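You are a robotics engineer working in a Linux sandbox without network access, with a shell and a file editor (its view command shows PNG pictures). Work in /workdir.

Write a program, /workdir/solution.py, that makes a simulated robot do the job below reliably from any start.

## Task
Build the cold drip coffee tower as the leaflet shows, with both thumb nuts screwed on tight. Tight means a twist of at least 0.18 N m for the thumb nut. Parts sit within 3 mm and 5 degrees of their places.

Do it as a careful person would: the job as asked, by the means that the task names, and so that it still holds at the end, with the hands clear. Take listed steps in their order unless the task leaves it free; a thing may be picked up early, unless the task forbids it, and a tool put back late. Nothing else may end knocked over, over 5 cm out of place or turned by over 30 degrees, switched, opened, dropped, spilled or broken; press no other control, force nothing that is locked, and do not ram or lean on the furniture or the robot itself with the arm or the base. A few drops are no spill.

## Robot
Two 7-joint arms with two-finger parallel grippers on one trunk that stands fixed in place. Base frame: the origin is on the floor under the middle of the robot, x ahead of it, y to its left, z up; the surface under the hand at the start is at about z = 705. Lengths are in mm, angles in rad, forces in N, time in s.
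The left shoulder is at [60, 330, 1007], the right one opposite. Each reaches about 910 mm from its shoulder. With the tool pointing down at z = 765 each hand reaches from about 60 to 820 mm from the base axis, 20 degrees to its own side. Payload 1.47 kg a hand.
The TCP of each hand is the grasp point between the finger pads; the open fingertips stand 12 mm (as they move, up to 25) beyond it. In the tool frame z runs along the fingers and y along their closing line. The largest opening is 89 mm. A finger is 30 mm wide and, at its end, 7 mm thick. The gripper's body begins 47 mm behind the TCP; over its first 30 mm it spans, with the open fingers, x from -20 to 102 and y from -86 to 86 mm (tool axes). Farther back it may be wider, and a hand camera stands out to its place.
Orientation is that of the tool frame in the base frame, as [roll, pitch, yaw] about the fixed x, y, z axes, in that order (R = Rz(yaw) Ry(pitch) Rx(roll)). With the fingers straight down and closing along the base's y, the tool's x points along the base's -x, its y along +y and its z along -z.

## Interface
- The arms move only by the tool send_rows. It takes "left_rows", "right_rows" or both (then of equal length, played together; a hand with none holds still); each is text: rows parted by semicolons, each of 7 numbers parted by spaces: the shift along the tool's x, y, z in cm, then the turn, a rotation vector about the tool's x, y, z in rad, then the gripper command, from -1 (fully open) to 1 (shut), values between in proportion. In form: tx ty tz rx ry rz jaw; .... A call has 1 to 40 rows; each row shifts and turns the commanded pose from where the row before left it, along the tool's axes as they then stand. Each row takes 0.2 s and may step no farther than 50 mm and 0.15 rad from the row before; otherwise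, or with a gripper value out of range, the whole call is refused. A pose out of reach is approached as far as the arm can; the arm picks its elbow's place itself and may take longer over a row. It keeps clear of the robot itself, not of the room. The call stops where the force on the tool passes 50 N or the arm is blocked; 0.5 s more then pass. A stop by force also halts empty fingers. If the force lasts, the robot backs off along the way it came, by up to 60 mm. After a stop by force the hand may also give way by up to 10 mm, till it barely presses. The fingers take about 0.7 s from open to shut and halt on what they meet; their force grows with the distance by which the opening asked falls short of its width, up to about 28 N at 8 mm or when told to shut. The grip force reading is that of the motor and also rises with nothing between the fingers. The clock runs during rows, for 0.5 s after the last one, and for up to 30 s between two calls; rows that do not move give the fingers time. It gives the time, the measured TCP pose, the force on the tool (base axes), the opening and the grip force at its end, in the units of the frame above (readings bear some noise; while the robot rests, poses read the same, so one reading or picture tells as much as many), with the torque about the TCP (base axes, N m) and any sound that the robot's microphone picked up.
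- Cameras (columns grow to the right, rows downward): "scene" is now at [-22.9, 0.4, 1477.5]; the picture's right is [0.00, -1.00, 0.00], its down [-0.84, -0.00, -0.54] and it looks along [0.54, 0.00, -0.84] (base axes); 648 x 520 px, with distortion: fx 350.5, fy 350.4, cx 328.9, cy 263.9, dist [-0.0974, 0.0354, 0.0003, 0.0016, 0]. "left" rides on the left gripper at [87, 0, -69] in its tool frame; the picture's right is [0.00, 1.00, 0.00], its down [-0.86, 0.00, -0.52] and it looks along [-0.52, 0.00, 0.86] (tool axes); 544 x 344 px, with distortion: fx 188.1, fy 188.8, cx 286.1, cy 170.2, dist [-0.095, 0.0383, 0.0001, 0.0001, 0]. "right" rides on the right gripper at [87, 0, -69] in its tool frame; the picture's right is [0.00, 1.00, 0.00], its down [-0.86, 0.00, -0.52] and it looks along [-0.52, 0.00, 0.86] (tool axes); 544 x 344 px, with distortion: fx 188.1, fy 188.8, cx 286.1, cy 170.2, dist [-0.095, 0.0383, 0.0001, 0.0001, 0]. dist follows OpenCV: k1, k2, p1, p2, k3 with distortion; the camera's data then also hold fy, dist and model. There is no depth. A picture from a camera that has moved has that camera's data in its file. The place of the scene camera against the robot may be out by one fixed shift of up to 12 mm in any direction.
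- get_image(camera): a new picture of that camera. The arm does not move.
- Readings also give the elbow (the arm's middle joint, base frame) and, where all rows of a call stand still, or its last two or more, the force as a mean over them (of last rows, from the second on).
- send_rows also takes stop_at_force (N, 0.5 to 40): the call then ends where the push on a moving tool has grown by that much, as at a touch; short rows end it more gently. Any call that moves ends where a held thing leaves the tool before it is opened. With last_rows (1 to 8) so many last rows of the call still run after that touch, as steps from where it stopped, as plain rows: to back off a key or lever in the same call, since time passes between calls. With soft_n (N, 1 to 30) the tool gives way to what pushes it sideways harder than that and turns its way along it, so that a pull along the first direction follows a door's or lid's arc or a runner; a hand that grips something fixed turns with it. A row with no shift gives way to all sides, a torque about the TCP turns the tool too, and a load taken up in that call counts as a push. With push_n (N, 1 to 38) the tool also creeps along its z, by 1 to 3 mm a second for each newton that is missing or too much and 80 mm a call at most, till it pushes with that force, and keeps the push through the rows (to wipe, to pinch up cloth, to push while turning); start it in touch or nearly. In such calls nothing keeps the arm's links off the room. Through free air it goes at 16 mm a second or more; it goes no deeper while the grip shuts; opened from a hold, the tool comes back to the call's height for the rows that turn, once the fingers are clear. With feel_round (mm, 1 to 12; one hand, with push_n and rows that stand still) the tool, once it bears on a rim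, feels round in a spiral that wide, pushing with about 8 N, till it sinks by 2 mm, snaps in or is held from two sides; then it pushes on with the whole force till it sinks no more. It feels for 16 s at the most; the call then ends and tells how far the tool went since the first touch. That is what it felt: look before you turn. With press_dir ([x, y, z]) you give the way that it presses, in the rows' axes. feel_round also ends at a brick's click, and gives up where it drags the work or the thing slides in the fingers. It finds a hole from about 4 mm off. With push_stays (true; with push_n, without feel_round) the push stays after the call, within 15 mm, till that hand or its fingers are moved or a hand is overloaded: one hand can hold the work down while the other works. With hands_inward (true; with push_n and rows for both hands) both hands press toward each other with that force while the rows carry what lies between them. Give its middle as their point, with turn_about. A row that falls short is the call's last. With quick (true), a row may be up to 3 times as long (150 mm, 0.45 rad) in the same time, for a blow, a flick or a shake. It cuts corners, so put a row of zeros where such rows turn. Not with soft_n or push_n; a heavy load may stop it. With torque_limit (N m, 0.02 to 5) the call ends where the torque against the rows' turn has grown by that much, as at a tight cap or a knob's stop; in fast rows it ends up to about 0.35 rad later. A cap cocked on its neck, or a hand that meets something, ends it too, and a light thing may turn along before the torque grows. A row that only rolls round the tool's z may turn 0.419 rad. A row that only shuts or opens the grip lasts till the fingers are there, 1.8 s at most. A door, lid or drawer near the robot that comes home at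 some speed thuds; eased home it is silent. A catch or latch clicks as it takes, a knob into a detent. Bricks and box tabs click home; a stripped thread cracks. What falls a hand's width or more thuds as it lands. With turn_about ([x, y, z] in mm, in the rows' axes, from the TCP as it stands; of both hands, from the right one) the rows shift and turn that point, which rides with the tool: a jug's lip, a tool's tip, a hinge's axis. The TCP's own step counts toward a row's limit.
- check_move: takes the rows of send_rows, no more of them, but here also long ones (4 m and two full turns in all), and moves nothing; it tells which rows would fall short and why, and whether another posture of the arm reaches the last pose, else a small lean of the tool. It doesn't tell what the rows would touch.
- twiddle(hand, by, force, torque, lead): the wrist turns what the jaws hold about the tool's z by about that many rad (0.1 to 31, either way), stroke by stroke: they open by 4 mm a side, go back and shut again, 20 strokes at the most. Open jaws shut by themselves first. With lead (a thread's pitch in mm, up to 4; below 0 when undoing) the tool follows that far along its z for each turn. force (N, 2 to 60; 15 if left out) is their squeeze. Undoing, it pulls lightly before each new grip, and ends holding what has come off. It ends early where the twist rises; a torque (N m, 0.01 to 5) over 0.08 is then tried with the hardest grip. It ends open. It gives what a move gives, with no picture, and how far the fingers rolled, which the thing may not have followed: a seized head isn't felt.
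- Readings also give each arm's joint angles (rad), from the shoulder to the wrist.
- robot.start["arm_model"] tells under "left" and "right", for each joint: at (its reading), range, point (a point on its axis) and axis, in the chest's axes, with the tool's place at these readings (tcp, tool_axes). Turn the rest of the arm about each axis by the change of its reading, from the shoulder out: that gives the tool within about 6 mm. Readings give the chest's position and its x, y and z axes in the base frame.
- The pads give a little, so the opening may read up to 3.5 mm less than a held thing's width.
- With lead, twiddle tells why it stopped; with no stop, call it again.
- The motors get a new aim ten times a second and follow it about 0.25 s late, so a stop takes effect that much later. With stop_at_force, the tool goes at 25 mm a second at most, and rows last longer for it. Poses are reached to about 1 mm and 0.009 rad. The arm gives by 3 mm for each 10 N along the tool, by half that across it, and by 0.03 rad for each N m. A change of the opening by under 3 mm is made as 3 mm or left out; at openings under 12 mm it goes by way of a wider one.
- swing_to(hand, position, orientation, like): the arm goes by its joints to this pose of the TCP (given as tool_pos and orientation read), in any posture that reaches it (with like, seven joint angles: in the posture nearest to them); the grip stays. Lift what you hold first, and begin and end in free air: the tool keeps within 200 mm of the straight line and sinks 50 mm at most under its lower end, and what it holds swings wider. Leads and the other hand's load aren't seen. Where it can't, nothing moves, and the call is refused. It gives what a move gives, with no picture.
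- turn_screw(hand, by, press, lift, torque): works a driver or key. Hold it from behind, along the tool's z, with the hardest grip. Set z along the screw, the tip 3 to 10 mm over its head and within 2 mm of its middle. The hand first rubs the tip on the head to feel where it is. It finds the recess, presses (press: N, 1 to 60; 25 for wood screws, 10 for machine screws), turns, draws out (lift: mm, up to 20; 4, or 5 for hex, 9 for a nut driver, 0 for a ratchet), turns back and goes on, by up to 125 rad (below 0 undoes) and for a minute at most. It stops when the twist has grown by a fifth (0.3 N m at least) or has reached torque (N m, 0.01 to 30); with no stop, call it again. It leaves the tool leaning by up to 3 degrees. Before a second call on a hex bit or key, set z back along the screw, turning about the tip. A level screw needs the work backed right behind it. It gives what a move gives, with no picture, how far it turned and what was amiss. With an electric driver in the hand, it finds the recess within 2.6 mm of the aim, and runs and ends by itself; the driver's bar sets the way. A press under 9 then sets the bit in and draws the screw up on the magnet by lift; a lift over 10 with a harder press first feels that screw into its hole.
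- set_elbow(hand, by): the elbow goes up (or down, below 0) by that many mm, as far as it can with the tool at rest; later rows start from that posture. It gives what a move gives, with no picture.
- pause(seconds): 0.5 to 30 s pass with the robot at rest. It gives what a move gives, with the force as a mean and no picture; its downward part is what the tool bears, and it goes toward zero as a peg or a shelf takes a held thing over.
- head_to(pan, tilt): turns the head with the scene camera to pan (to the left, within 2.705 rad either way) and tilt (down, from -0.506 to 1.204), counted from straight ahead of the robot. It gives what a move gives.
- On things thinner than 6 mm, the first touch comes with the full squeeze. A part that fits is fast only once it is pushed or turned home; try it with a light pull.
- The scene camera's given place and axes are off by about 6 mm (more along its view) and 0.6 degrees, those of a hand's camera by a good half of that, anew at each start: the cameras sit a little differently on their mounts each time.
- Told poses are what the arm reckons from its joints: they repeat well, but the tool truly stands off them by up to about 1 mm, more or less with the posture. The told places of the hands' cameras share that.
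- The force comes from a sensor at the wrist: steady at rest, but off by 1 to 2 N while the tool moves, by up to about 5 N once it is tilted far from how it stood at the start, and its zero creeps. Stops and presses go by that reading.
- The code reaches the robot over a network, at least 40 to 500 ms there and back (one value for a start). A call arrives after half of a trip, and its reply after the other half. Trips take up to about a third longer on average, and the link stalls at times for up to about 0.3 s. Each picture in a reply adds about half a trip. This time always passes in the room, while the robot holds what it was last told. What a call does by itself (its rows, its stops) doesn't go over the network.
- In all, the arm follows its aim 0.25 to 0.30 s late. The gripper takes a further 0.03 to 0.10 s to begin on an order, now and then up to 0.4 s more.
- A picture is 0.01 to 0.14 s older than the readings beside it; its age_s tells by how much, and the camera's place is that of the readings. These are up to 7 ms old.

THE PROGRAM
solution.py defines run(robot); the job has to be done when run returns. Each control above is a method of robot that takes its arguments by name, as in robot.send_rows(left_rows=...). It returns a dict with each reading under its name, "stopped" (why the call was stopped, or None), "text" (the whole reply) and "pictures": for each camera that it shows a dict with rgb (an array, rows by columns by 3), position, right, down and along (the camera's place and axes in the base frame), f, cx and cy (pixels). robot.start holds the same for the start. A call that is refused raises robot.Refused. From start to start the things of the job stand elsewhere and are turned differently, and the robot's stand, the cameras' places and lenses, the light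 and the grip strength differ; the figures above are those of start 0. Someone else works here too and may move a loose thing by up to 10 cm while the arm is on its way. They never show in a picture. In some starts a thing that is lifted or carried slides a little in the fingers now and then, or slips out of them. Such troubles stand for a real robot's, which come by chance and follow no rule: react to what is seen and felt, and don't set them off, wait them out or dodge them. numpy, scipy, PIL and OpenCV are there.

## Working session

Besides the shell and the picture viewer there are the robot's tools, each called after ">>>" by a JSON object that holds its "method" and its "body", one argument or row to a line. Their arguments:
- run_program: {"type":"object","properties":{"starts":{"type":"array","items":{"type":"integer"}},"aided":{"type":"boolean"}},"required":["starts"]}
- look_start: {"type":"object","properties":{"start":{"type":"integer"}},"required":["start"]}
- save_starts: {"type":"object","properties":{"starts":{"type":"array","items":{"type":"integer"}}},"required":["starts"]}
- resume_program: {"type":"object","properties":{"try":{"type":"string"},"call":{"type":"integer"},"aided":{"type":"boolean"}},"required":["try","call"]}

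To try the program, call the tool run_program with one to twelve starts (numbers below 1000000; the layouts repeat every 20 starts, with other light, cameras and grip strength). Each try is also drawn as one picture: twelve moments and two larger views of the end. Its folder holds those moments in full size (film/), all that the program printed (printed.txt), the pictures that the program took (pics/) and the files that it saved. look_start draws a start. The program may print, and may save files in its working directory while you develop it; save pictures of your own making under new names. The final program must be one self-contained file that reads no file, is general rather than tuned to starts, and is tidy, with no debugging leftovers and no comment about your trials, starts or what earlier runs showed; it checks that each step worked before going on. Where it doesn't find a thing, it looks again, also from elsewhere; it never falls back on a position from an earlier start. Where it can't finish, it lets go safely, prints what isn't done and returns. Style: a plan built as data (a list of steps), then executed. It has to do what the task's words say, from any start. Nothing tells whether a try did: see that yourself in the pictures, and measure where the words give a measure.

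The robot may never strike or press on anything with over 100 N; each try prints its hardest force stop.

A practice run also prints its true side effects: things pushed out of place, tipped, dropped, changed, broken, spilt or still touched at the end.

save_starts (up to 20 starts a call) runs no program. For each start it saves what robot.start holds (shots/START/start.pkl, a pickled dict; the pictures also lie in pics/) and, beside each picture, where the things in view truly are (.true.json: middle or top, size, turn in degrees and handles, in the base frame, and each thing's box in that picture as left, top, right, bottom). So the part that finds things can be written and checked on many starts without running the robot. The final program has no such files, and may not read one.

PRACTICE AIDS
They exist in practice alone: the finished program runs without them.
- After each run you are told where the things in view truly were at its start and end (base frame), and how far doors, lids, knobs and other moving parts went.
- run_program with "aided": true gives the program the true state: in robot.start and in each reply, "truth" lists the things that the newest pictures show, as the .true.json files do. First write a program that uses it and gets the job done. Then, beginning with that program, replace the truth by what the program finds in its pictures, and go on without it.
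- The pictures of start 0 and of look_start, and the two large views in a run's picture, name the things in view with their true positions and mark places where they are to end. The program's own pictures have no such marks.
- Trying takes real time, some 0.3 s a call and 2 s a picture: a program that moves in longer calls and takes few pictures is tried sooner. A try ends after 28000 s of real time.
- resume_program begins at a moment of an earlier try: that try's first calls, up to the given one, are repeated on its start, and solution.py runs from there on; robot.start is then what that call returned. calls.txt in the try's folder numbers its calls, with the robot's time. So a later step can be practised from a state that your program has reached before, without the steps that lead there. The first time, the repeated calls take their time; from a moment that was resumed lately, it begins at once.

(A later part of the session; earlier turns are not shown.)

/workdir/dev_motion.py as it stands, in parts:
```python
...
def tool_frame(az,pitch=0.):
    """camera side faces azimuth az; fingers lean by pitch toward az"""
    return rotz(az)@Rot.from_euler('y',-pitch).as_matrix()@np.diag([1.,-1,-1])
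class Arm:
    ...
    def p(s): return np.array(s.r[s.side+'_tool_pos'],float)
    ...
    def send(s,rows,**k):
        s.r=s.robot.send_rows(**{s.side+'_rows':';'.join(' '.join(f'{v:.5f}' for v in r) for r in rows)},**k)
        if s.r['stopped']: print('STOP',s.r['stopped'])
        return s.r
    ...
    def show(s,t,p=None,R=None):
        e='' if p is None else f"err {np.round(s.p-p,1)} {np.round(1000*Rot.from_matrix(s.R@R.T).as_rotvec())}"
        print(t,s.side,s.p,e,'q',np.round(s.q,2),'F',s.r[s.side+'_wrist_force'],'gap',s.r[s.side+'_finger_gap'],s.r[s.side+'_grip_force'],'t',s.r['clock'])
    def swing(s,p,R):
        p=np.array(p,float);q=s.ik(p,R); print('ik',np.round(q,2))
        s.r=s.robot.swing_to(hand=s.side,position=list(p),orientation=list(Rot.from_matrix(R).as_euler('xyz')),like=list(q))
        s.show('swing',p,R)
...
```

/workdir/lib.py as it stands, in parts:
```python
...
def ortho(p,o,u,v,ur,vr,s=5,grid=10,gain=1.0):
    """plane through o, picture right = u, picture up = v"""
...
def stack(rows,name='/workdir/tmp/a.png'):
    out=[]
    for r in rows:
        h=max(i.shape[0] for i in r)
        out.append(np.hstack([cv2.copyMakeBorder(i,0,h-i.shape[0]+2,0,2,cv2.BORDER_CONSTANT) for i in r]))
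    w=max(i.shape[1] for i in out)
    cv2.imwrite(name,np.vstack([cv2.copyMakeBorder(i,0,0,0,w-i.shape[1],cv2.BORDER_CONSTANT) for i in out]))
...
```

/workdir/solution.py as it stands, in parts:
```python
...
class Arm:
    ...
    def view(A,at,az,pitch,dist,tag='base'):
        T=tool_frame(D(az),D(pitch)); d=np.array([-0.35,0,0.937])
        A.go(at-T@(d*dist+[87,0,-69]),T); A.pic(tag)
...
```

```bash
cd /workdir; head -28 runs/005_start0/printed.txt | cut -c1-130; python3 - <<'E'
from lib import *
L,R=pickle.load(open('runs/005_start0/log.pkl','rb'))
g=[x for x in R if x['tag']=='grip']
ims=[]
for i in (0,3,6,8):
    x=g[i];p=x['pic'];P=np.array(x['r']['left_tool_pos'])
    print(P,p['position'])
    ims.append(ortho(p,P,[1,0,0],[0,0,1],(-110,130),(-40,230),3,gain=1.6))
stack([ims[:2],ims[2:]])
E
```

```text
ik [-0.   -0.47  0.    2.16 -0.    1.45 -0.  ]
swing left [ 399.9  329.7 1080.1] err [-0.1 -0.3  0.1] [ 2. -2.  2.] q [ 0.   -0.47 -0.    2.16 -0.    1.45  0.  ] F [0.0, 0.1, 0.
ik [ 0.   -0.47  0.    2.16  0.    1.45  0.  ]
swing right [ 400.2 -330.3 1080.4] err [ 0.2 -0.3  0.4] [-4. -2. -3.] q [-0.   -0.47  0.    2.16 -0.    1.44  0.  ] F [-0.1, -0.4,
go right [438.9 -59.  900.1] err [-1.1  1.   0.1] [ 2.  2. -2.] q [ 0.21  0.07  0.41  2.16 -0.03  0.91  0.65] F [0.1, -0.4, 0.3] g
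go right [439.7 -59.7 900.2] err [-0.3  0.3  0.2] [2. 4. 7.] q [ 0.21  0.07  0.41  2.16 -0.03  0.91  0.64] F [0.1, -0.4, 0.2] gap 
go right [439.7 -60.6 899.9] err [-0.3 -0.6 -0.1] [ 2. -7. -2.] q [ 0.21  0.07  0.41  2.17 -0.04  0.9   0.65] F [0.0, -0.3, 0.2] g
go right [440.8 -59.6 900.1] err [0.8 0.4 0.1] [ 2.  2. -2.] q [ 0.21  0.08  0.41  2.16 -0.04  0.91  0.64] F [-0.1, -0.4, 0.1] gap
go right [439.8 -59.5 900.2] err [-0.5  0.5  0.2] [ 2.  2. -2.] q [ 0.21  0.07  0.41  2.16 -0.03  0.91  0.64] F [-0.2, -0.3, 0.1] 
go right [440.9 -60.4 900.1] err [ 0.3 -0.4  0.1] [-7.  2.  7.] q [ 0.21  0.08  0.41  2.15 -0.04  0.92  0.64] F [0.1, -0.1, 0.1] g
go right [440.7 -59.8 900.3] err [ 0.1 -0.1  0.3] [ 2. -7. -2.] q [ 0.21  0.07  0.41  2.17 -0.04  0.9   0.65] F [0.1, -0.4, 0.0] g
go right [440.  -59.6 900.2] err [-0.6  0.4  0.2] [ 2.  2. -2.] q [ 0.21  0.08  0.41  2.16 -0.03  0.91  0.64] F [0.1, -0.2, 0.2] g
go right [440.  -60.5 899.3] err [ 0.  -0.5 -0.7] [ 2.  2. -2.] q [ 0.21  0.07  0.41  2.17 -0.03  0.91  0.64] F [0.1, -0.2, 0.1] g
go right [440.4 -60.2 889.7] err [ 0.4 -0.2 -0.3] [ 2.  4. -2.] q [ 0.21  0.09  0.41  2.18 -0.04  0.88  0.65] F [0.2, -0.4, 0.1] g
go right [439.6 -60.  880.7] err [-0.4  0.   0.7] [-7. -7.  7.] q [ 0.22  0.1   0.41  2.19 -0.07  0.86  0.66] F [0.0, 0.0, 0.2] ga
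go right [439.5 -59.3 899.7] err [-0.5  0.7 -0.3] [ 2.  2. -2.] q [ 0.22  0.08  0.41  2.16 -0.03  0.91  0.65] F [0.0, -0.3, 0.1] g
go right [442.  -40.1 838. ] err [ 0.5 -0.1 -0. ] [ 2.  2. -2.] q [ 0.26  0.23  0.4   2.18 -0.13  0.76  0.74] F [0.1, -0.3, -0.1] 
go right [405.9 -40.6 894.5] err [-0.1 -0.6  0. ] [-1. -4.  1.] q [ 0.32 -0.11  0.44  2.47 -0.38  0.55  1.07] F [0.1, -0.2, -0.2] 
go right [382.8 -40.3 806.6] err [ 0.1 -0.3  0. ] [4. 4. 3.] q [ 0.28  0.1   0.54  2.55 -1.48  0.47  2.15] F [0.3, -0.4, 0.0] gap 
go right [433.7 -87.7 865.4] err [-0.2  1.   0.9] [-2. -3. -3.] q [ 0.48 -0.07  0.07  2.55  0.45  0.39 -0.88] F [0.1, -0.1, 0.0] g
go right [463.3 -43.2 883.5] err [ 0.3 -0.4 -1.4] [-1.  1.  0.] q [ 0.59  0.18  0.02  2.07 -0.    0.89 -1.3 ] F [-0.1, -0.5, 0.1] 
go right [457.5 -44.9 875.7] err [-0.3  0.1  0.2] [-1.  3.  1.] q [ 0.66  0.18 -0.04  2.1   0.01  0.87 -0.26] F [0.2, -0.3, 0.1] g
go right [479.6 -39.9 941.8] err [-0.4  0.1  0.7] [ 4. -4. -2.] q [ 0.7   0.15 -0.1   1.93  0.02  1.05  0.59] F [0.2, -0.4, -0.2] 
go right [469.6 -48.7 921.8] err [ 0.5 -0.3 -0.6] [1. 3. 2.] q [ 0.74  0.14 -0.14  2.01  0.02  1.    1.45] F [0.0, -0.1, 0.1] gap 
go right [461.5 -36.9 884.6] err [-0.5  0.1 -0.3] [-1. -1. -5.] q [ 0.79  0.19 -0.17  2.06  0.04  0.9   2.18] F [0.2, -0.1, 0.0] g
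go right [462.2 -20.3 838. ] err [ 0.2 -0.8 -0. ] [ 0. -2.  4.] q [ 0.86  0.3  -0.21  2.06  0.09  0.78  2.16] F [0.2, -0.2, 0.1] g
go right [459.1 -39.5 885.1] err [0.1 0.5 0.2] [-0.  0.  0.] q [ 0.66  0.17 -0.03  2.08  0.01  0.89  0.62] F [0.2, -0.2, 0.2] gap 
go right [ 400.2 -329.5 1080.3] err [0.2 0.5 0.3] [-0.  2.  2.] q [ 0.43 -0.5  -0.32  2.16 -0.15  1.46  0.16] F [0.0, -0.6, -0.3] 
[ 450.2  100.2 1000.4] [ 449.6 -300.2 1049.2]
[ 450.2  100.2 1000.5] [ 449.6 -300.1 1049.2]
[ 449.8   50.  1000.4] [ 449.6 -300.2 1049.2]
[449.8  50.6 929.5] [ 449.6 -300.2 1049.2]
```

View /workdir/tmp/a.png

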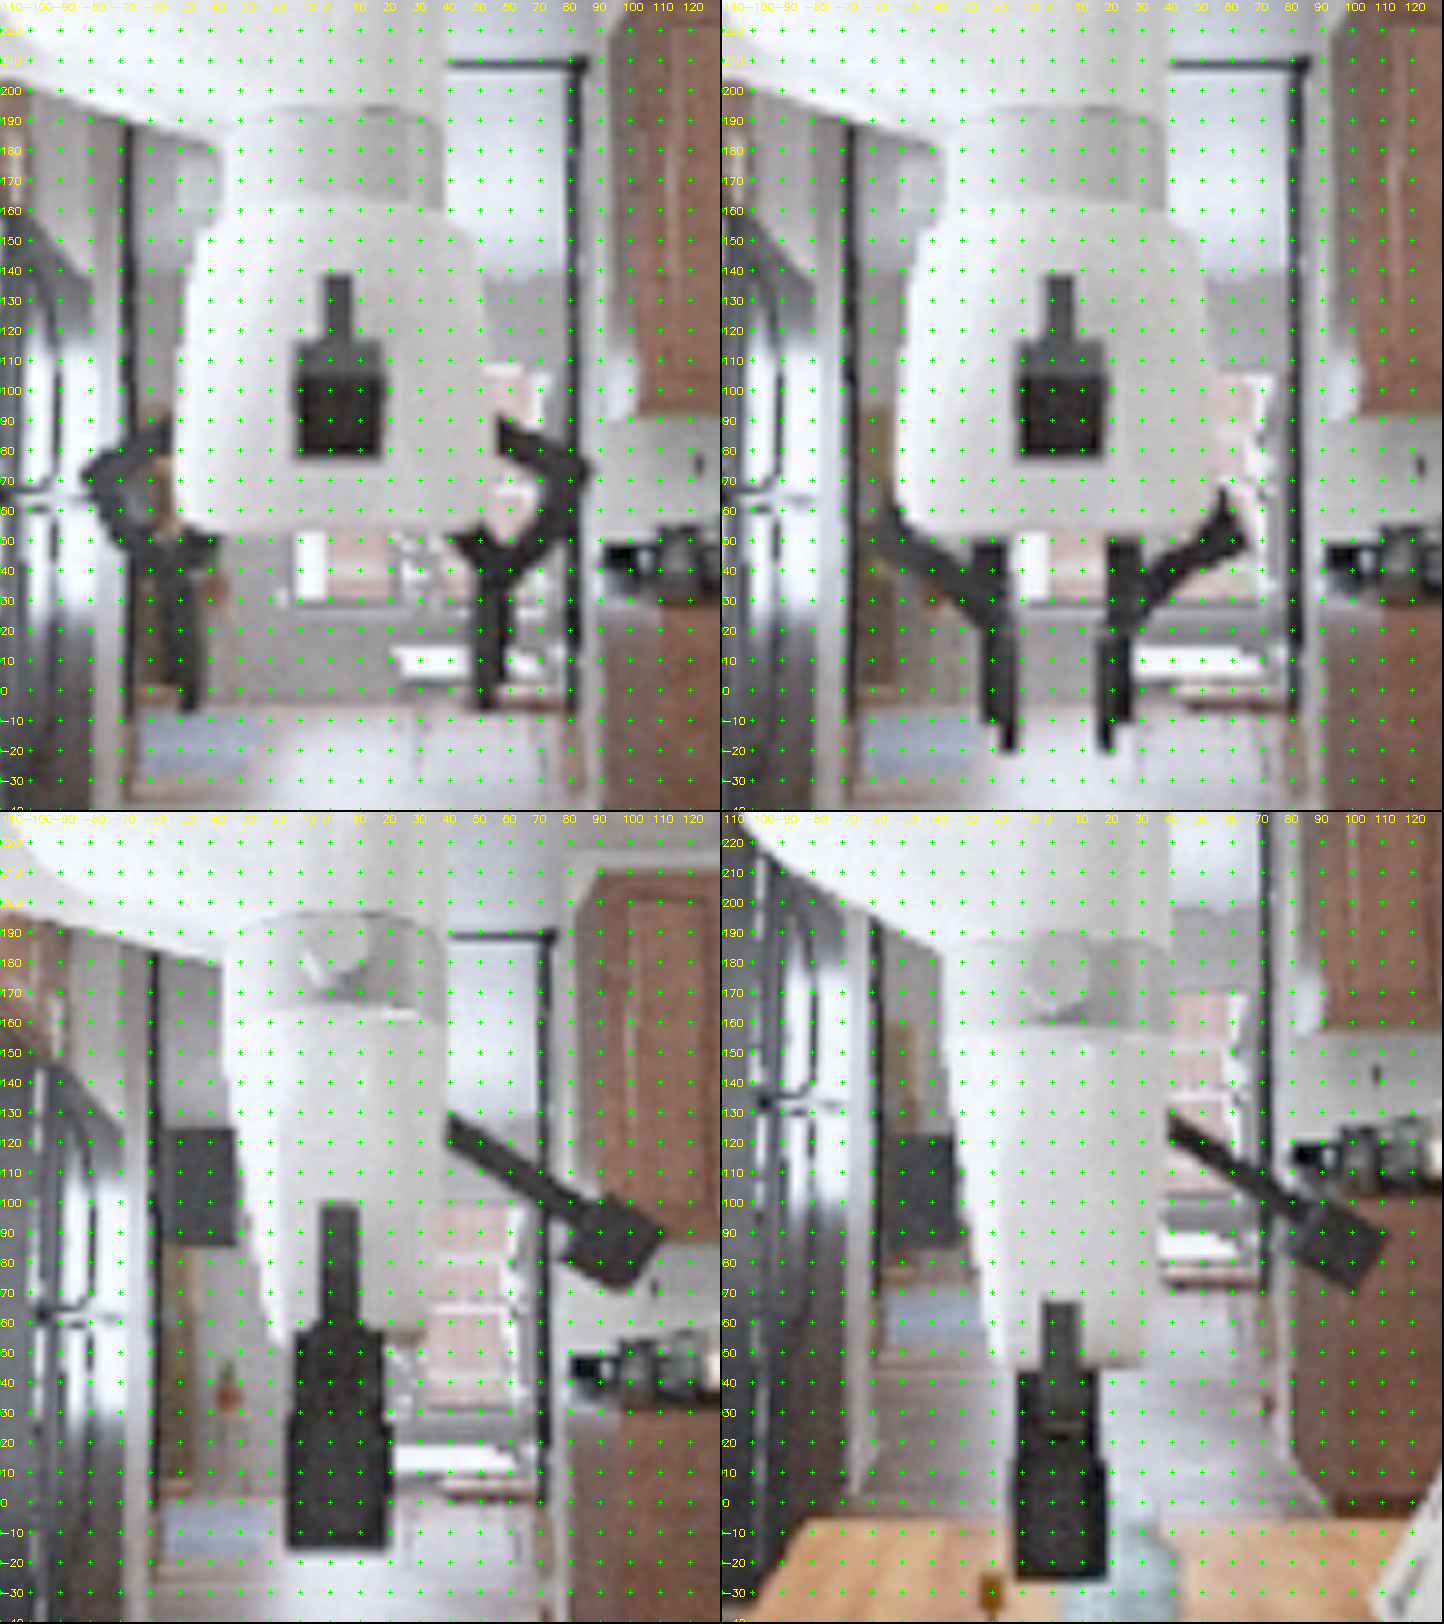

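```bash
cd /workdir; cat dev_motion.py - > solution.py <<'E'
def run(robot):
    R=Arm(robot,'right'); D=np.radians
    R.swing([440,-100,950],tool_frame(D(20)))
    p0,R0=R.p,R.R; tot=np.zeros(6)
    def st(rows,**k):
        nonlocal tot
        for r in rows: tot=tot+np.array(r)
        R.send([[r[0]/10,r[1]/10,r[2]/10,r[3]/1000,r[4]/1000,r[5]/1000,-1] for r in rows]+[[0]*6+[-1]]*2,**k)
        print(np.round(tot,1),'->',np.round(R0.T@(R.p-p0),1),np.round(1000*Rot.from_matrix(R0.T@R.R).as_rotvec()),'base',np.round(R.p-p0,1),R.r['right_wrist_force'])
    st([[0]*6])
    for i in range(8): st([[.3,0,0,0,0,0]])
    for i in range(6): st([[0,2.3,0,0,0,0]])
    for i in range(4): st([[0,0,10.3,0,0,0]])
    for i in range(6): st([[0,0,0,0,3,0]])
    for i in range(4): st([[0,0,0,0,-23,0]])
    st([[0,0,0,0,74,0]])
    print('soft')
    for i in range(6): st([[.3,0,0,0,0,0]],stop_at_force=20)
    for i in range(6): st([[.3,0,0,0,0,0]],soft_n=20)
    print('swing')
    p=R.p
    for i in range(6):
        R.r=robot.swing_to(hand='right',position=list(p+[0.3*i,0,0]),orientation=list(Rot.from_matrix(R0).as_euler('xyz')),like=list(R.q)); R.show('sw',p+[0.3*i,0,0],R0)
E
```

```text
(no output)
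```

>>> {"method": "run_program", "body": {
  "starts": [0]
}}

```text
start 0: the program ran to its end; ended at 63 s after 49 calls; force stops 0; side effects: none; picture: runs/006_start0/film.png
truly, at the start (base frame, mm): tower base middle [462.0, -40.0, 717.0], turned -90.0 degrees; long post middle [575.0, -240.0, 792.0], turned -96.0 degrees; short post middle [560.0, -379.0, 762.0], turned -96.0 degrees; long post middle [568.0, -309.0, 792.0], turned -96.0 degrees; short post middle [552.0, -448.0, 762.0], turned -96.0 degrees; drip jug middle [513.0, 155.0, 749.0], turned -84.0 degrees; jug funnel middle [330.0, 142.0, 719.0], turned -84.0 degrees; cup shelf middle [364.0, -285.0, 723.0], turned 60.0 degrees; grounds cup middle [506.0, 257.0, 741.0], turned -84.0 degrees; sieve disc middle [404.0, 296.0, 734.0], turned -84.0 degrees; cup lid middle [320.0, 237.0, 719.0], turned -84.0 degrees; flask shelf middle [489.0, -295.0, 723.0], turned -96.0 degrees; water flask middle [491.0, 358.0, 761.0], turned -84.0 degrees; valve needle middle [417.0, 198.0, 775.0], turned -84.0 degrees; flask lid middle [310.0, 331.0, 719.0], turned -84.0 degrees; thumb nut middle [388.0, -425.0, 718.0], turned -96.0 degrees
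truly, at the end (base frame, mm): tower base middle [462.0, -40.0, 717.0], turned -90.0 degrees; long post middle [575.0, -240.0, 792.0], turned -96.0 degrees; short post middle [560.0, -379.0, 762.0], turned -96.0 degrees; long post middle [568.0, -309.0, 792.0], turned -96.0 degrees; short post middle [552.0, -448.0, 762.0], turned -96.0 degrees; drip jug middle [513.0, 155.0, 749.0], turned -84.0 degrees; jug funnel middle [330.0, 142.0, 719.0], turned -84.0 degrees; cup shelf middle [364.0, -285.0, 723.0], turned 60.0 degrees; grounds cup middle [506.0, 257.0, 741.0], turned -84.0 degrees; sieve disc middle [404.0, 296.0, 734.0], turned -84.0 degrees; cup lid middle [320.0, 237.0, 719.0], turned -84.0 degrees; flask shelf middle [489.0, -295.0, 723.0], turned -96.0 degrees; water flask middle [491.0, 358.0, 761.0], turned -84.0 degrees; valve needle middle [417.0, 198.0, 775.0], turned -84.0 degrees; flask lid middle [310.0, 331.0, 719.0], turned -84.0 degrees; thumb nut middle [388.0, -425.0, 718.0], turned -96.0 degrees
base [  6.8 -12.1 -41.2] [0.0, -0.3, -0.3]
[  2.4  13.8  41.2   0.  -74.    0. ] -> [ 2.2 13.6 41.3] [ -2. -70.  -3.] base [  6.6 -12.2 -41.3] [-0.3, -0.2, 0.0]
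[ 2.4 13.8 41.2  0.   0.   0. ] -> [ 2.1 14.  41. ] [ 3.  2. -1.] base [  6.7 -12.5 -41. ] [0.3, -0.3, 0.1]
soft
[ 2.7 13.8 41.2  0.   0.   0. ] -> [ 2.2 14.1 41.1] [ 3.  2. -1.] base [  6.8 -12.6 -41.1] [0.2, -0.4, 0.0]
[ 3.  13.8 41.2  0.   0.   0. ] -> [ 2.2 14.  41.1] [ 3.  2. -1.] base [  6.8 -12.5 -41.1] [0.2, -0.3, 0.0]
[ 3.3 13.8 41.2  0.   0.   0. ] -> [ 3.  14.3 41.1] [ 3.  2. -1.] base [  7.6 -12.5 -41.1] [0.2, -0.3, 0.1]
[ 3.6 13.8 41.2  0.   0.   0. ] -> [ 2.9 14.1 41.1] [ 3.  2. -1.] base [  7.5 -12.4 -41.1] [0.3, -0.3, 0.2]
[ 3.9 13.8 41.2  0.   0.   0. ] -> [ 2.9 14.1 41.1] [ 3.  2. -1.] base [  7.5 -12.4 -41.1] [0.2, -0.3, 0.0]
[ 4.2 13.8 41.2  0.   0.   0. ] -> [ 4.2 13.5 41.6] [ 3.  2. -1.] base [  8.5 -11.4 -41.6] [0.2, -0.3, 0.0]
[ 4.5 13.8 41.2  0.   0.   0. ] -> [ 4.2 13.5 41.5] [ 3.  2. -1.] base [  8.5 -11.4 -41.5] [0.0, -0.4, -0.2]
[ 4.8 13.8 41.2  0.   0.   0. ] -> [ 4.2 13.5 41.5] [ 3.  2. -1.] base [  8.5 -11.4 -41.5] [0.2, -0.3, -0.3]
[ 5.1 13.8 41.2  0.   0.   0. ] -> [ 5.1 14.  41.5] [ 3.  2. -1.] base [  9.5 -11.5 -41.5] [0.0, -0.5, 0.2]
[ 5.4 13.8 41.2  0.   0.   0. ] -> [ 5.2 13.9 41.5] [ 3.  2. -1.] base [  9.5 -11.4 -41.5] [0.0, -0.1, -0.1]
[ 5.7 13.8 41.2  0.   0.   0. ] -> [ 5.1 14.  41.5] [ 3.  2. -1.] base [  9.5 -11.5 -41.5] [-0.1, -0.2, 0.2]
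[ 6.  13.8 41.2  0.   0.   0. ] -> [ 5.2 13.9 41.5] [ 3.  2. -1.] base [  9.5 -11.4 -41.5] [-0.2, -0.5, 0.2]
swing
sw right [ 449.9 -111.4  908.6] err [ 0.  -0.1  0. ] [ 4. -1.  1.] q [ 0.63 -0.   -0.12  2.22  0.    0.92  0.16] F [0.0, -0.4, 0.1] gap 88.9 0.0 t 58.1
sw right [ 449.9 -111.3  908.6] err [-0.3  0.   0. ] [ 4. -1.  1.] q [ 0.63 -0.   -0.12  2.22  0.    0.92  0.16] F [0.0, -0.3, -0.1] gap 88.9 0.1 t 59.0
sw right [ 450.8 -111.4  908.8] err [ 0.3 -0.1  0.2] [ 4. -1.  1.] q [ 0.63 -0.   -0.12  2.22  0.    0.92  0.16] F [-0.1, -0.4, -0.2] gap 88.9 0.0 t 60.0
sw right [ 450.9 -111.4  908.8] err [ 0.1 -0.1  0.2] [ 4. -1.  1.] q [ 0.63 -0.   -0.12  2.22  0.    0.92  0.16] F [0.1, -0.2, -0.1] gap 88.9 0.1 t 60.9
sw right [ 450.8 -111.3  908.8] err [-0.3  0.   0.2] [ 4. -1.  1.] q [ 0.63 -0.   -0.12  2.22  0.    0.92  0.16] F [-0.1, -0.5, 0.0] gap 88.9 0.1 t 61.7
sw right [ 450.8 -111.3  908.8] err [-0.6  0.   0.2] [ 4. -1.  1.] q [ 0.63 -0.   -0.12  2.22  0.    0.92  0.16] F [-0.2, -0.4, -0.2] gap 88.9 0.1 t 62.6
```

```bash
cd /workdir; cut -c1-140 runs/006_start0/printed.txt | head -40
```

```text
ik [ 0.54 -0.06  0.    2.17  0.    1.04  0.2 ]
swing right [440.4 -99.9 950.1] err [0.4 0.1 0.1] [-2.  1. -3.] q [ 0.66 -0.06 -0.11  2.16 -0.01  1.04  0.21] F [-0.1, -0.3, 0.2] gap 88.9 0
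[0. 0. 0. 0. 0. 0.] -> [-0.2 -0.1  0. ] [-0.  0. -1.] base [-0.2  0.   0. ] [-0.2, -0.1, 0.1]
[0.3 0.  0.  0.  0.  0. ] -> [-0.2 -0.2  0.1] [-0.  0. -1.] base [-0.2  0.1 -0.1] [-0.2, -0.3, 0.1]
[0.6 0.  0.  0.  0.  0. ] -> [-0.2 -0.1  0.1] [-0.  0. -1.] base [-0.2  0.  -0.1] [-0.2, -0.1, 0.3]
[0.9 0.  0.  0.  0.  0. ] -> [0.6 0.1 0.3] [-0.  0. -1.] base [ 0.6  0.1 -0.3] [0.0, -0.1, 0.2]
[1.2 0.  0.  0.  0.  0. ] -> [0.6 0.3 0.3] [-0.  0. -1.] base [ 0.7 -0.1 -0.3] [-0.3, -0.2, 0.2]
[1.5 0.  0.  0.  0.  0. ] -> [0.7 0.2 0.3] [-0.  0. -1.] base [ 0.7  0.  -0.3] [-0.2, -0.1, 0.0]
[1.8 0.  0.  0.  0.  0. ] -> [0.6 0.3 0.3] [-0.  0. -1.] base [ 0.7 -0.1 -0.3] [-0.3, -0.2, 0.3]
[2.1 0.  0.  0.  0.  0. ] -> [ 2.3 -0.5  0.2] [-0.  0. -1.] base [ 2.   1.2 -0.2] [-0.1, -0.3, 0.0]
[2.4 0.  0.  0.  0.  0. ] -> [ 2.3 -0.4  0.2] [-0.  0. -1.] base [ 2.   1.1 -0.2] [-0.2, -0.3, 0.0]
[2.4 2.3 0.  0.  0.  0. ] -> [2.2 2.3 0.3] [-0.  0. -1.] base [ 2.8 -1.4 -0.3] [0.1, -0.3, 0.1]
[2.4 4.6 0.  0.  0.  0. ] -> [2.3 4.5 0.3] [-0.  0. -1.] base [ 3.7 -3.4 -0.3] [0.0, -0.2, 0.1]
[2.4 6.9 0.  0.  0.  0. ] -> [1.7 6.4 0.5] [-0.  0. -1.] base [ 3.8 -5.4 -0.5] [0.3, -0.3, 0.4]
[2.4 9.2 0.  0.  0.  0. ] -> [1.9 8.5 0.3] [-0.  0. -1.] base [ 4.7 -7.3 -0.3] [-0.2, -0.1, 0.0]
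[ 2.4 11.5  0.   0.   0.   0. ] -> [ 1.8 11.5  0.6] [-0.  0. -1.] base [  5.6 -10.2  -0.6] [-0.1, -0.4, 0.0]
[ 2.4 13.8  0.   0.   0.   0. ] -> [ 2.2 14.   0.4] [-0.  0. -1.] base [  6.8 -12.4  -0.4] [-0.1, -0.3, 0.1]
[ 2.4 13.8 10.3  0.   0.   0. ] -> [ 2.2 13.7 10.1] [-0.  0. -1.] base [  6.7 -12.2 -10.1] [0.3, -0.3, 0.0]
[ 2.4 13.8 20.6  0.   0.   0. ] -> [ 2.2 13.5 21. ] [-0.  0. -1.] base [  6.6 -12.  -21. ] [0.3, -0.4, 0.1]
[ 2.4 13.8 30.9  0.   0.   0. ] -> [ 1.6 14.1 31. ] [-0.  0. -1.] base [  6.2 -12.8 -31. ] [0.0, 0.0, 0.1]
[ 2.4 13.8 41.2  0.   0.   0. ] -> [ 2.  14.  41.4] [-0.  0. -1.] base [  6.6 -12.6 -41.4] [0.2, -0.1, 0.1]
[ 2.4 13.8 41.2  0.   3.   0. ] -> [ 2.  14.  41.3] [-0.  0. -1.] base [  6.6 -12.6 -41.3] [0.1, -0.2, 0.3]
[ 2.4 13.8 41.2  0.   6.   0. ] -> [ 1.8 14.  41.3] [-3.  9. -1.] base [  6.4 -12.6 -41.3] [-0.1, -0.1, -0.2]
[ 2.4 13.8 41.2  0.   9.   0. ] -> [ 1.9 14.  41.3] [-3.  9. -1.] base [  6.5 -12.6 -41.3] [0.1, -0.3, 0.1]
[ 2.4 13.8 41.2  0.  12.   0. ] -> [ 1.9 14.1 41.3] [ 5. 11. -1.] base [  6.5 -12.7 -41.3] [0.0, -0.2, 0.0]
[ 2.4 13.8 41.2  0.  15.   0. ] -> [ 1.7 14.  41.3] [ 2. 19. -1.] base [  6.3 -12.7 -41.3] [0.0, -0.2, 0.0]
[ 2.4 13.8 41.2  0.  18.   0. ] -> [ 1.8 14.1 41.3] [ 2. 19. -1.] base [  6.4 -12.7 -41.3] [0.0, -0.2, 0.0]
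[ 2.4 13.8 41.2  0.  -5.   0. ] -> [ 2.1 13.9 41.3] [-0.  1. -1.] base [  6.6 -12.5 -41.3] [0.0, -0.1, 0.0]
[  2.4  13.8  41.2   0.  -28.    0. ] -> [ 2.4 13.9 41.3] [ -0. -28.  -2.] base [  6.9 -12.4 -41.3] [0.0, -0.3, 0.3]
[  2.4  13.8  41.2   0.  -51.    0. ] -> [ 2.4 13.6 41.2] [ -2. -47.  -1.] base [  6.8 -12.1 -41.2] [0.0, -0.3, -0.3]
[  2.4  13.8  41.2   0.  -74.    0. ] -> [ 2.2 13.6 41.3] [ -2. -70.  -3.] base [  6.6 -12.2 -41.3] [-0.3, -0.2, 0.0]
[ 2.4 13.8 41.2  0.   0.   0. ] -> [ 2.1 14.  41. ] [ 3.  2. -1.] base [  6.7 -12.5 -41. ] [0.3, -0.3, 0.1]
soft
[ 2.7 13.8 41.2  0.   0.   0. ] -> [ 2.2 14.1 41.1] [ 3.  2. -1.] base [  6.8 -12.6 -41.1] [0.2, -0.4, 0.0]
[ 3.  13.8 41.2  0.   0.   0. ] -> [ 2.2 14.  41.1] [ 3.  2. -1.] base [  6.8 -12.5 -41.1] [0.2, -0.3, 0.0]
[ 3.3 13.8 41.2  0.   0.   0. ] -> [ 3.  14.3 41.1] [ 3.  2. -1.] base [  7.6 -12.5 -41.1] [0.2, -0.3, 0.1]
[ 3.6 13.8 41.2  0.   0.   0. ] -> [ 2.9 14.1 41.1] [ 3.  2. -1.] base [  7.5 -12.4 -41.1] [0.3, -0.3, 0.2]
[ 3.9 13.8 41.2  0.   0.   0. ] -> [ 2.9 14.1 41.1] [ 3.  2. -1.] base [  7.5 -12.4 -41.1] [0.2, -0.3, 0.0]
[ 4.2 13.8 41.2  0.   0.   0. ] -> [ 4.2 13.5 41.6] [ 3.  2. -1.] base [  8.5 -11.4 -41.6] [0.2, -0.3, 0.0]
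[ 4.5 13.8 41.2  0.   0.   0. ] -> [ 4.2 13.5 41.5] [ 3.  2. -1.] base [  8.5 -11.4 -41.5] [0.0, -0.4, -0.2]
```

```bash
cd /workdir; mkdir -p src; cat > src/a_geom.py <<'E'
"""Builds the cold drip coffee tower of the leaflet.

Every part has a shape model. The hand cameras are calibrated on the tower's base; after that a
part is found by fitting its model's edges to pictures: where it lies, how it sits in the fingers
and where it has been put. PLAN lists the leaflet's steps; run() works through them.
Lengths are in mm, angles in rad, forces in N.
"""
from dataclasses import dataclass, field

import cv2
import numpy as np
from scipy.spatial.transform import Rotation

UP = np.array([0.0, 0.0, 1.0])
DEG = np.pi / 180


class Trouble(Exception):
    """A step cannot be finished."""


# ---------------------------------------------------------------- poses

def turn(vector):
    return Rotation.from_rotvec(np.array(vector, float)).as_matrix()


def turn_of(matrix):
    return Rotation.from_matrix(matrix).as_rotvec()


def wrap(angle, period=2 * np.pi):
    return (angle + period / 2) % period - period / 2


def norm(vectors):
    return np.linalg.norm(vectors, axis=-1)


def unit(vectors):
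    return vectors / np.maximum(norm(vectors), 1e-9)[..., None]


class Pose:
    """A frame: its origin p and its axes, the columns of R."""

    def __init__(self, p=(0, 0, 0), R=np.eye(3)):
        self.p, self.R = np.array(p, float), np.array(R, float)

    def __matmul__(self, other):
        return Pose(self.place(other.p), self.R @ other.R)

    def place(self, points):
        return np.asarray(points, float) @ self.R.T + self.p

    def local(self, points):
        return (np.asarray(points, float) - self.p) @ self.R

    def inverse(self):
        return Pose(-self.p @ self.R, self.R.T)

    def moved(self, shift, spin=(0, 0, 0)):
        return Pose(self.p + shift, turn(spin) @ self.R)

    @property
    def yaw(self):
        return np.arctan2(self.R[1, 0], self.R[0, 0])

    @property
    def tilt(self):
        return np.arccos(min(1.0, abs(self.R[2, 2])))


def upright(p, yaw=0.0):
    return Pose(p, turn(UP * yaw))


# ---------------------------------------------------------------- shapes

class Box:
    """A block of the given width and depth about (x, y), between two heights."""

    def __init__(self, width, depth, low, high, x=0.0, y=0.0):
        self.middle = np.array([x, y, (low + high) / 2])
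        self.half = np.array([width, depth, high - low]) / 2

    def distance(self, points):
        over = np.abs(points - self.middle) - self.half
        return norm(np.maximum(over, 0)) + np.minimum(over.max(-1), 0)

    def creases(self, step):
        for axis in range(3):
            count = max(5, int(2 * self.half[axis] / step))
            along = np.linspace(-1, 1, count) * max(self.half[axis] - 1.5, 0.5 * self.half[axis])
            tangent = np.eye(3)[axis]
            for a, b in ((1, 1), (1, -1), (-1, 1), (-1, -1)):
                corner = self.middle + np.roll([0, a, b], axis) * self.half
                yield corner + along[:, None] * tangent, np.tile(tangent, (count, 1))

    def outlines(self, eye, step):
        return ()


class Round:
    """A body of revolution about z; its section is a polygon of (radius, height) corners."""
    CELL, RIM = 0.25, 4.0

    def __init__(self, *section):
        self.section = np.array(section, float)
        self.low = np.array([0, self.section[:, 1].min()]) - self.RIM
        self.high = self.section.max(0) + self.RIM
        corners = np.where(self.section[:, :1] > 0, self.section, self.section - [self.RIM, 0])
        solid = np.zeros(np.ceil((self.high - self.low) / self.CELL).astype(int)[::-1] + 1, np.uint8)
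        cv2.fillPoly(solid, [np.round((corners - self.low) / self.CELL).astype(np.int32)], 1)
        outside, inside = (cv2.distanceTransform(m, cv2.DIST_L2, 5) for m in (1 - solid, solid))
        self.table = (outside - np.maximum(inside - 1, 0)) * self.CELL

    def distance(self, points):
        flat = np.stack([np.hypot(points[..., 0], points[..., 1]), points[..., 2]], -1)
        near = np.clip(flat, self.low, self.high)
        cell = np.round((near - self.low) / self.CELL).astype(int)
        return self.table[cell[..., 1], cell[..., 0]] + norm(flat - near)

    def creases(self, step):
        for radius, height in self.section[self.section[:, 0] > 0]:
            a = np.linspace(0, 2 * np.pi, max(16, int(2 * np.pi * radius / step)), endpoint=False)
            yield (np.stack([radius * np.cos(a), radius * np.sin(a), 0 * a + height], 1),
                   np.stack([-np.sin(a), np.cos(a), 0 * a], 1))

    def outlines(self, eye, step):
        """The lines along which the eye's rays graze the walls."""
        away, facing = max(np.hypot(eye[0], eye[1]), 1e-6), np.arctan2(eye[1], eye[0])
        for (r0, z0), (r1, z1) in zip(self.section, np.roll(self.section, -1, 0)):
            if z1 - z0 < 2 or max(r0, r1) == 0:
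                continue
            cosine = (r0 + (r1 - r0) * (eye[2] - z0) / (z1 - z0)) / away
            if abs(cosine) >= 1:
                continue
            count = max(3, int(np.hypot(r1 - r0, z1 - z0) / step * 1.5))
            share = (np.arange(count)[:, None] + 0.5) / count
            for a in facing + np.arccos(cosine) * np.array([-1, 1]):
                start, end = (np.array([r * np.cos(a), r * np.sin(a), z]) for r, z in ((r0, z0), (r1, z1)))
                yield start + share * (end - start), np.tile(unit(end - start), (count, 1))


def disc(radius, low, high):
    return Round((0, low), (radius, low), (radius, high), (0, high))


class Shape:
    """Solids less cuts, with the edges that a camera can see of them."""

    def __init__(self, solids, cuts=(), step=3.0):
        self.solids, self.cuts, self.step = solids, cuts, step
        lines = [line for body in (*solids, *cuts) for line in body.creases(step)]
        points, tangents = (np.vstack(column) for column in zip(*lines))
        # A real crease has neither half nor all or none of its surroundings inside the shape.
        side = unit(np.cross(tangents, [0.3, 0.5, 0.8]))
        a = np.linspace(0, 2 * np.pi, 32, endpoint=False)[:, None, None]
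        around = points + 0.9 * (np.cos(a) * side + np.sin(a) * np.cross(tangents, side))
        filled = (self.distance(around) < 0).mean(0)
        real = (abs(filled - 0.5) > 0.07) & (abs(filled - 0.5) < 0.45)
        self.points, self.tangents = points[real], tangents[real]
        self.middle = (self.points.min(0) + self.points.max(0)) / 2
        self.reach = norm(self.points - self.middle).max() + 2
        self.height = self.points[:, 2].max()

    def distance(self, points):
        gap = np.min([body.distance(points) for body in self.solids], 0)
        for cut in self.cuts:
            gap = np.maximum(gap, 0.02 - cut.distance(points))
        return gap

    def hides(self, points, eye, margin=-0.35):
        """Which of the points are out of the eye's sight behind this shape."""
        ways, lengths = unit(eye - points), norm(eye - points)
        along = ((self.middle - points) * ways).sum(1)
        spare = self.reach ** 2 - norm(self.middle - points) ** 2 + along ** 2
        hidden = np.zeros(len(points), bool)
        live = np.flatnonzero(spare > 0)
        half = np.sqrt(spare[live])
        at, end = np.maximum(along[live] - half, 1.0), np.minimum(along[live] + half, lengths[live])
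        while len(live):
            gap = self.distance(points[live] + at[:, None] * ways[live])
            hidden[live] = (gap < margin) & (at < end)
            at = at + np.maximum(gap, 1.2)
            going = ~hidden[live] & (at < end)
            live, at, end = live[going], at[going], end[going]
        return hidden

    def edges(self, eye):
        """Points and tangents of the creases and outlines that show from the eye."""
        lines = [(self.points, self.tangents)]
        lines += [line for body in self.solids for line in body.outlines(eye, self.step)]
        points, tangents = (np.vstack(column) for column in zip(*lines))
        shown = ~self.hides(points, eye) & (self.distance(points) < 0.5)
        return points[shown], tangents[shown]

E
cat > src/c_vision.py <<'E'

# ---------------------------------------------------------------- pictures

class View:
    """One picture and its camera. `masks` are (shape, pose) pairs that were in the way."""

    def __init__(self, picture, mount=Pose(), masks=(), tool=None):
        axes = np.stack([picture["right"], picture["down"], picture["along"]], 1)
        self.told = Pose(picture["position"], Rotation.from_matrix(axes).as_matrix())
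        self.camera = self.told @ mount
        self.masks, self.tool = list(masks), tool
        self.focus = np.array([picture["f"], picture["fy"]])
        self.centre = np.array([picture["cx"], picture["cy"]])
        self.lens = np.array(picture["dist"], float)
        self.image = cv2.GaussianBlur(np.asarray(picture["rgb"], np.float32), (0, 0), 0.6)
        self.size = np.array(self.image.shape[1::-1])

    def project(self, points):
        local = self.camera.local(points)
        x, y = (np.clip(local[..., i] / np.maximum(local[..., 2], 1.0), -3, 3) for i in (0, 1))
        k1, k2, p1, p2, k3 = self.lens
        r2 = x * x + y * y
        radial = 1 + r2 * (k1 + r2 * (k2 + r2 * k3))
        bent = np.stack([x * radial + 2 * p1 * x * y + p2 * (r2 + 2 * x * x),
                         y * radial + p1 * (r2 + 2 * y * y) + 2 * p2 * x * y], -1)
        return bent * self.focus + self.centre

    def slopes(self, points):
        """Pixels per mm, as (point, base axis, picture axis)."""
        return (self.project(points[:, None] + 0.1 * np.eye(3)) - self.project(points)[:, None]) / 0.1

    def inside(self, pixels, border=4):
        return ((pixels > border) & (pixels < self.size - 1 - border)).all(-1)

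    def sees(self, points, others=()):
        seen = self.inside(self.project(points))
        for shape, pose in (*self.masks, *others):
            seen[seen] = ~shape.hides(pose.local(points[seen]), pose.local(self.camera.p), 1.0)
        return seen

    def colours(self, pixels):
        grid = pixels.reshape(len(pixels), -1, 2).astype(np.float32)
        found = cv2.remap(self.image, grid, None, cv2.INTER_CUBIC, borderMode=cv2.BORDER_REPLICATE)
        return found.reshape(*pixels.shape[:-1], 3)

    def edges(self, shape, pose, others=()):
        """The model's edge points that show here, and their tangents, in its own frame."""
        points, tangents = shape.edges(pose.local(self.camera.p))
        seen = self.sees(pose.place(points), others)
        return points[seen], tangents[seen]

    def normals(self, points, tangents):
        along = unit(self.project(points + 0.2 * tangents) - self.project(points))
        return np.stack([-along[:, 1], along[:, 0]], 1)

    def nearest_edges(self, pixels, normals, span):
        """For each pixel: how far along its normal the picture has an edge, and how clear it is."""
        steps = np.arange(-span - 1.5, span + 1.6, 0.5)
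        along = normals[:, ::-1] * [1, -1]
        line = pixels[:, None] + steps[:, None] * normals[:, None]
        profile = sum(self.colours(line + side * along[:, None]) for side in (-1, 0, 1)) / 3
        profile = np.sqrt(np.maximum(profile, 0) + 60) * 26
        slope = norm(profile[:, 2:] - profile[:, :-2])
        before, here, after, steps = slope[:, :-2], slope[:, 1:-1], slope[:, 2:], steps[2:-2]
        worth = np.sqrt(here) * np.exp(-(steps / span) ** 2) * ((here >= before) & (here > after))
        best = np.arange(len(pixels)), worth.argmax(1)
        bend = np.minimum(before[best] + after[best] - 2 * here[best], -1e-6)
        offset = steps[best[1]] + np.clip(0.25 * (before[best] - after[best]) / bend, -0.3, 0.3)
        strength = here[best] * (worth[best] > 0)
        return offset, strength ** 2 / (strength ** 2 + 9.0 ** 2)


@dataclass
class Matches:
    """Model points (own frame) and the picture edges that they should lie on."""
    view: View
    points: np.ndarray
    normals: np.ndarray
    pixels: np.ndarray
    clear: np.ndarray

    @classmethod
    def near(cls, view, pose, points, tangents, span):
        placed = pose.place(points)
        pixels, normals = view.project(placed), view.normals(placed, tangents @ pose.R.T)
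        offset, clear = view.nearest_edges(pixels, normals, span)
        return cls(view, points, normals, pixels + offset[:, None] * normals, clear)

    def misses(self, pose):
        """Misses in pixels, and their slopes along the base axes."""
        placed = pose.place(self.points)
        miss = ((self.view.project(placed) - self.pixels) * self.normals).sum(1)
        return miss, np.einsum("nij,nj->ni", self.view.slopes(placed), self.normals)

    def weights(self, miss, scale):
        return self.clear / (1 + (miss / scale) ** 2) ** 2


@dataclass
class Fit:
    pose: Pose
    score: float            # share of the expected edges that the pictures show
    count: int = 0
    matches: list = field(default_factory=list)


def refine(shape, views, pose, slack, others=(), spans=(4, 3, 2, 1.5, 1.5), anchor=None, axes=np.eye(3)):
    """Fits the shape to the views. `slack` tells by how much it may shift along and turn about
    the columns of `axes`, counted from the anchor."""
    anchor = anchor or pose
    basis = np.kron(np.eye(2), axes) * slack
    matches = []
    for index, span in enumerate(spans):
        if index % 3 == 0:
            shown = [(view, *view.edges(shape, pose, others)) for view in views]
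        matches = [Matches.near(view, pose, p, t, span) for view, p, t in shown if len(p)]
        if not matches:
            return Fit(pose, 0.0)
        for _ in range(3):
            strayed = np.linalg.solve(basis, np.r_[pose.p - anchor.p, turn_of(pose.R @ anchor.R.T)])
            matrix, vector = np.eye(6), -strayed
            for match in matches:
                miss, slope = match.misses(pose)
                rows = np.hstack([slope, np.cross(match.points @ pose.R.T, slope)]) @ basis
                weighted = rows.T * match.weights(miss, span / 2) * 2
                matrix, vector = matrix + weighted @ rows, vector - weighted @ miss
            pose = pose.moved(*(basis @ np.linalg.solve(matrix, vector)).reshape(2, 3))
    found = np.concatenate([m.clear * np.exp(-(m.misses(pose)[0] / 0.8) ** 2) for m in matches])
    return Fit(pose, float(found.mean()), len(found), matches)

E
cat > src/b_parts.py <<'E'

BASE = Shape([Box(200, 124, 0, 24)], [disc(42, 19, 24), Box(14.5, 14.5, 9, 24, -70), Box(14.5, 14.5, 9, 24, 70)])
def hand_shape(gap):
    reach = finger_reach(gap)
    fingers = [Box(32, 15, -50, reach + 1, 0, side * (gap / 2 + 6)) for side in (-1, 1)]
    links = [Box(26, 50, -90, reach - 36, 0, side * (gap / 2 + 22)) for side in (-1, 1)]
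    return Shape([Box(56, 108, -160, -45, 8), *fingers, *links], step=30)
def finger_reach(gap):
    return 25 - 13 * (gap / 89) ** 2
E
cat > dv.py <<'E'
import glob,pickle,json,sys,time
import lib
from lib import stack,ortho,dirs
for f in sorted(glob.glob('/workdir/src/[a-z]_*.py')): exec(compile(open(f).read(),f,'exec'))
np.set_printoptions(precision=2,suppress=True,linewidth=200)
def draw(view,items,scale=2,crop=None,others=()):
    """items: (shape,pose)"""
    im=cv2.resize(np.clip(view.image,0,255).astype(np.uint8)[:,:,::-1],None,fx=scale,fy=scale,interpolation=cv2.INTER_CUBIC)
    allp=[]
    for shape,pose in items:
        p,t=view.edges(shape,pose,others)
        if not len(p): continue
        uv=(view.project(pose.place(p))+0.5)*scale-0.5; allp.append(uv)
        for q in uv: cv2.circle(im,tuple(np.round(q).astype(int)),1 if scale>3 else 0,(255,0,255),-1)
    if crop is not None and allp:
        uv=np.vstack(allp); a=np.maximum(uv.min(0)-crop*scale,0).astype(int); b=(uv.max(0)+crop*scale).astype(int); im=im[a[1]:b[1],a[0]:b[0]]
    return im
def ps(P): return f'{np.round(P.p,2)} yaw {P.yaw/DEG:.2f} tilt {np.round(P.R[:2,2]/DEG,2)}'
E
cat > tmp/t1.py <<'E'
from dv import *
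from scipy.optimize import least_squares
L,R=pickle.load(open('runs/005_start0/log.pkl','rb'))
out={}
for name,log in (('right',R),('left',L)):
    views=[View(x['pic'],masks=[(hand_shape(x['gap']),Pose(x['p'],x['R']))]) for x in log if x['tag']=='base']
    print('cam in tool',ps(Pose(log[0]['p'],log[0]['R']).inverse()@views[0].told))
    M=[]
    for v in views:
        t=time.time()
        f=refine(BASE,[v],upright([462,-40,705],-90*DEG),[10,10,10,.02,.02,.05],spans=(10,8,6,4,3,2,1.5,1.5))
        print(ps(f.pose),round(f.score,2),f.count,round(time.time()-t,2)); M.append(f.matches[0])
    for mode in (0,1,2):
        def res(x):
            mount=Pose(x[:3],turn(x[3:6]/100)); B=upright(x[6:9],x[9]/100); r=[]
            for i,m in enumerate(M):
                m.view.camera=(m.view.told@mount).moved(x[14+3*i:17+3*i] if mode>=1 else np.zeros(3))
                f0,c0=m.view.focus,m.view.centre
                if mode==2: m.view.focus=f0+x[10:12]; m.view.centre=c0+x[12:14]
                r.append(((m.view.project(B.place(m.points))-m.pixels)*m.normals).sum(1)*np.sqrt(m.clear))
                m.view.focus,m.view.centre=f0,c0
            return np.r_[np.concatenate(r),x[14:]*0.7,x[10:14]*0.01]
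        s=least_squares(res,np.r_[np.zeros(6),462,-40,705,-157,np.zeros(4+3*len(M))],loss='soft_l1',f_scale=0.3)
        print(name,mode,'mount',s.x[:3],s.x[3:6]/100/DEG,'base',s.x[6:9],s.x[9]/100/DEG,'intr',s.x[10:14],'mad',np.median(abs(s.fun)))
        if mode==1: print(s.x[14:].reshape(-1,3).T); out[name]=Pose(s.x[:3],turn(s.x[3:6]/100)); B=upright(s.x[6:9],s.x[9]/100); res(s.x); ims=[draw(views[i],[(BASE,B)],2) for i in (0,2)]
stack([ims[:1],ims[1:]])
pickle.dump({k:(v.p,v.R) for k,v in out.items()},open('tmp/mount0.pkl','wb'))
E
PYTHONPATH=. python3 tmp/t1.py
```

```text
Traceback (most recent call last):
  File "/workdir/tmp/t1.py", line 1, in <module>
    from dv import *
  File "/workdir/dv.py", line 2, in <module>
    import lib
  File "/workdir/lib.py", line 1, in <module>
    import numpy as np, cv2, json, pickle
ModuleNotFoundError: No module named 'cv2'
```

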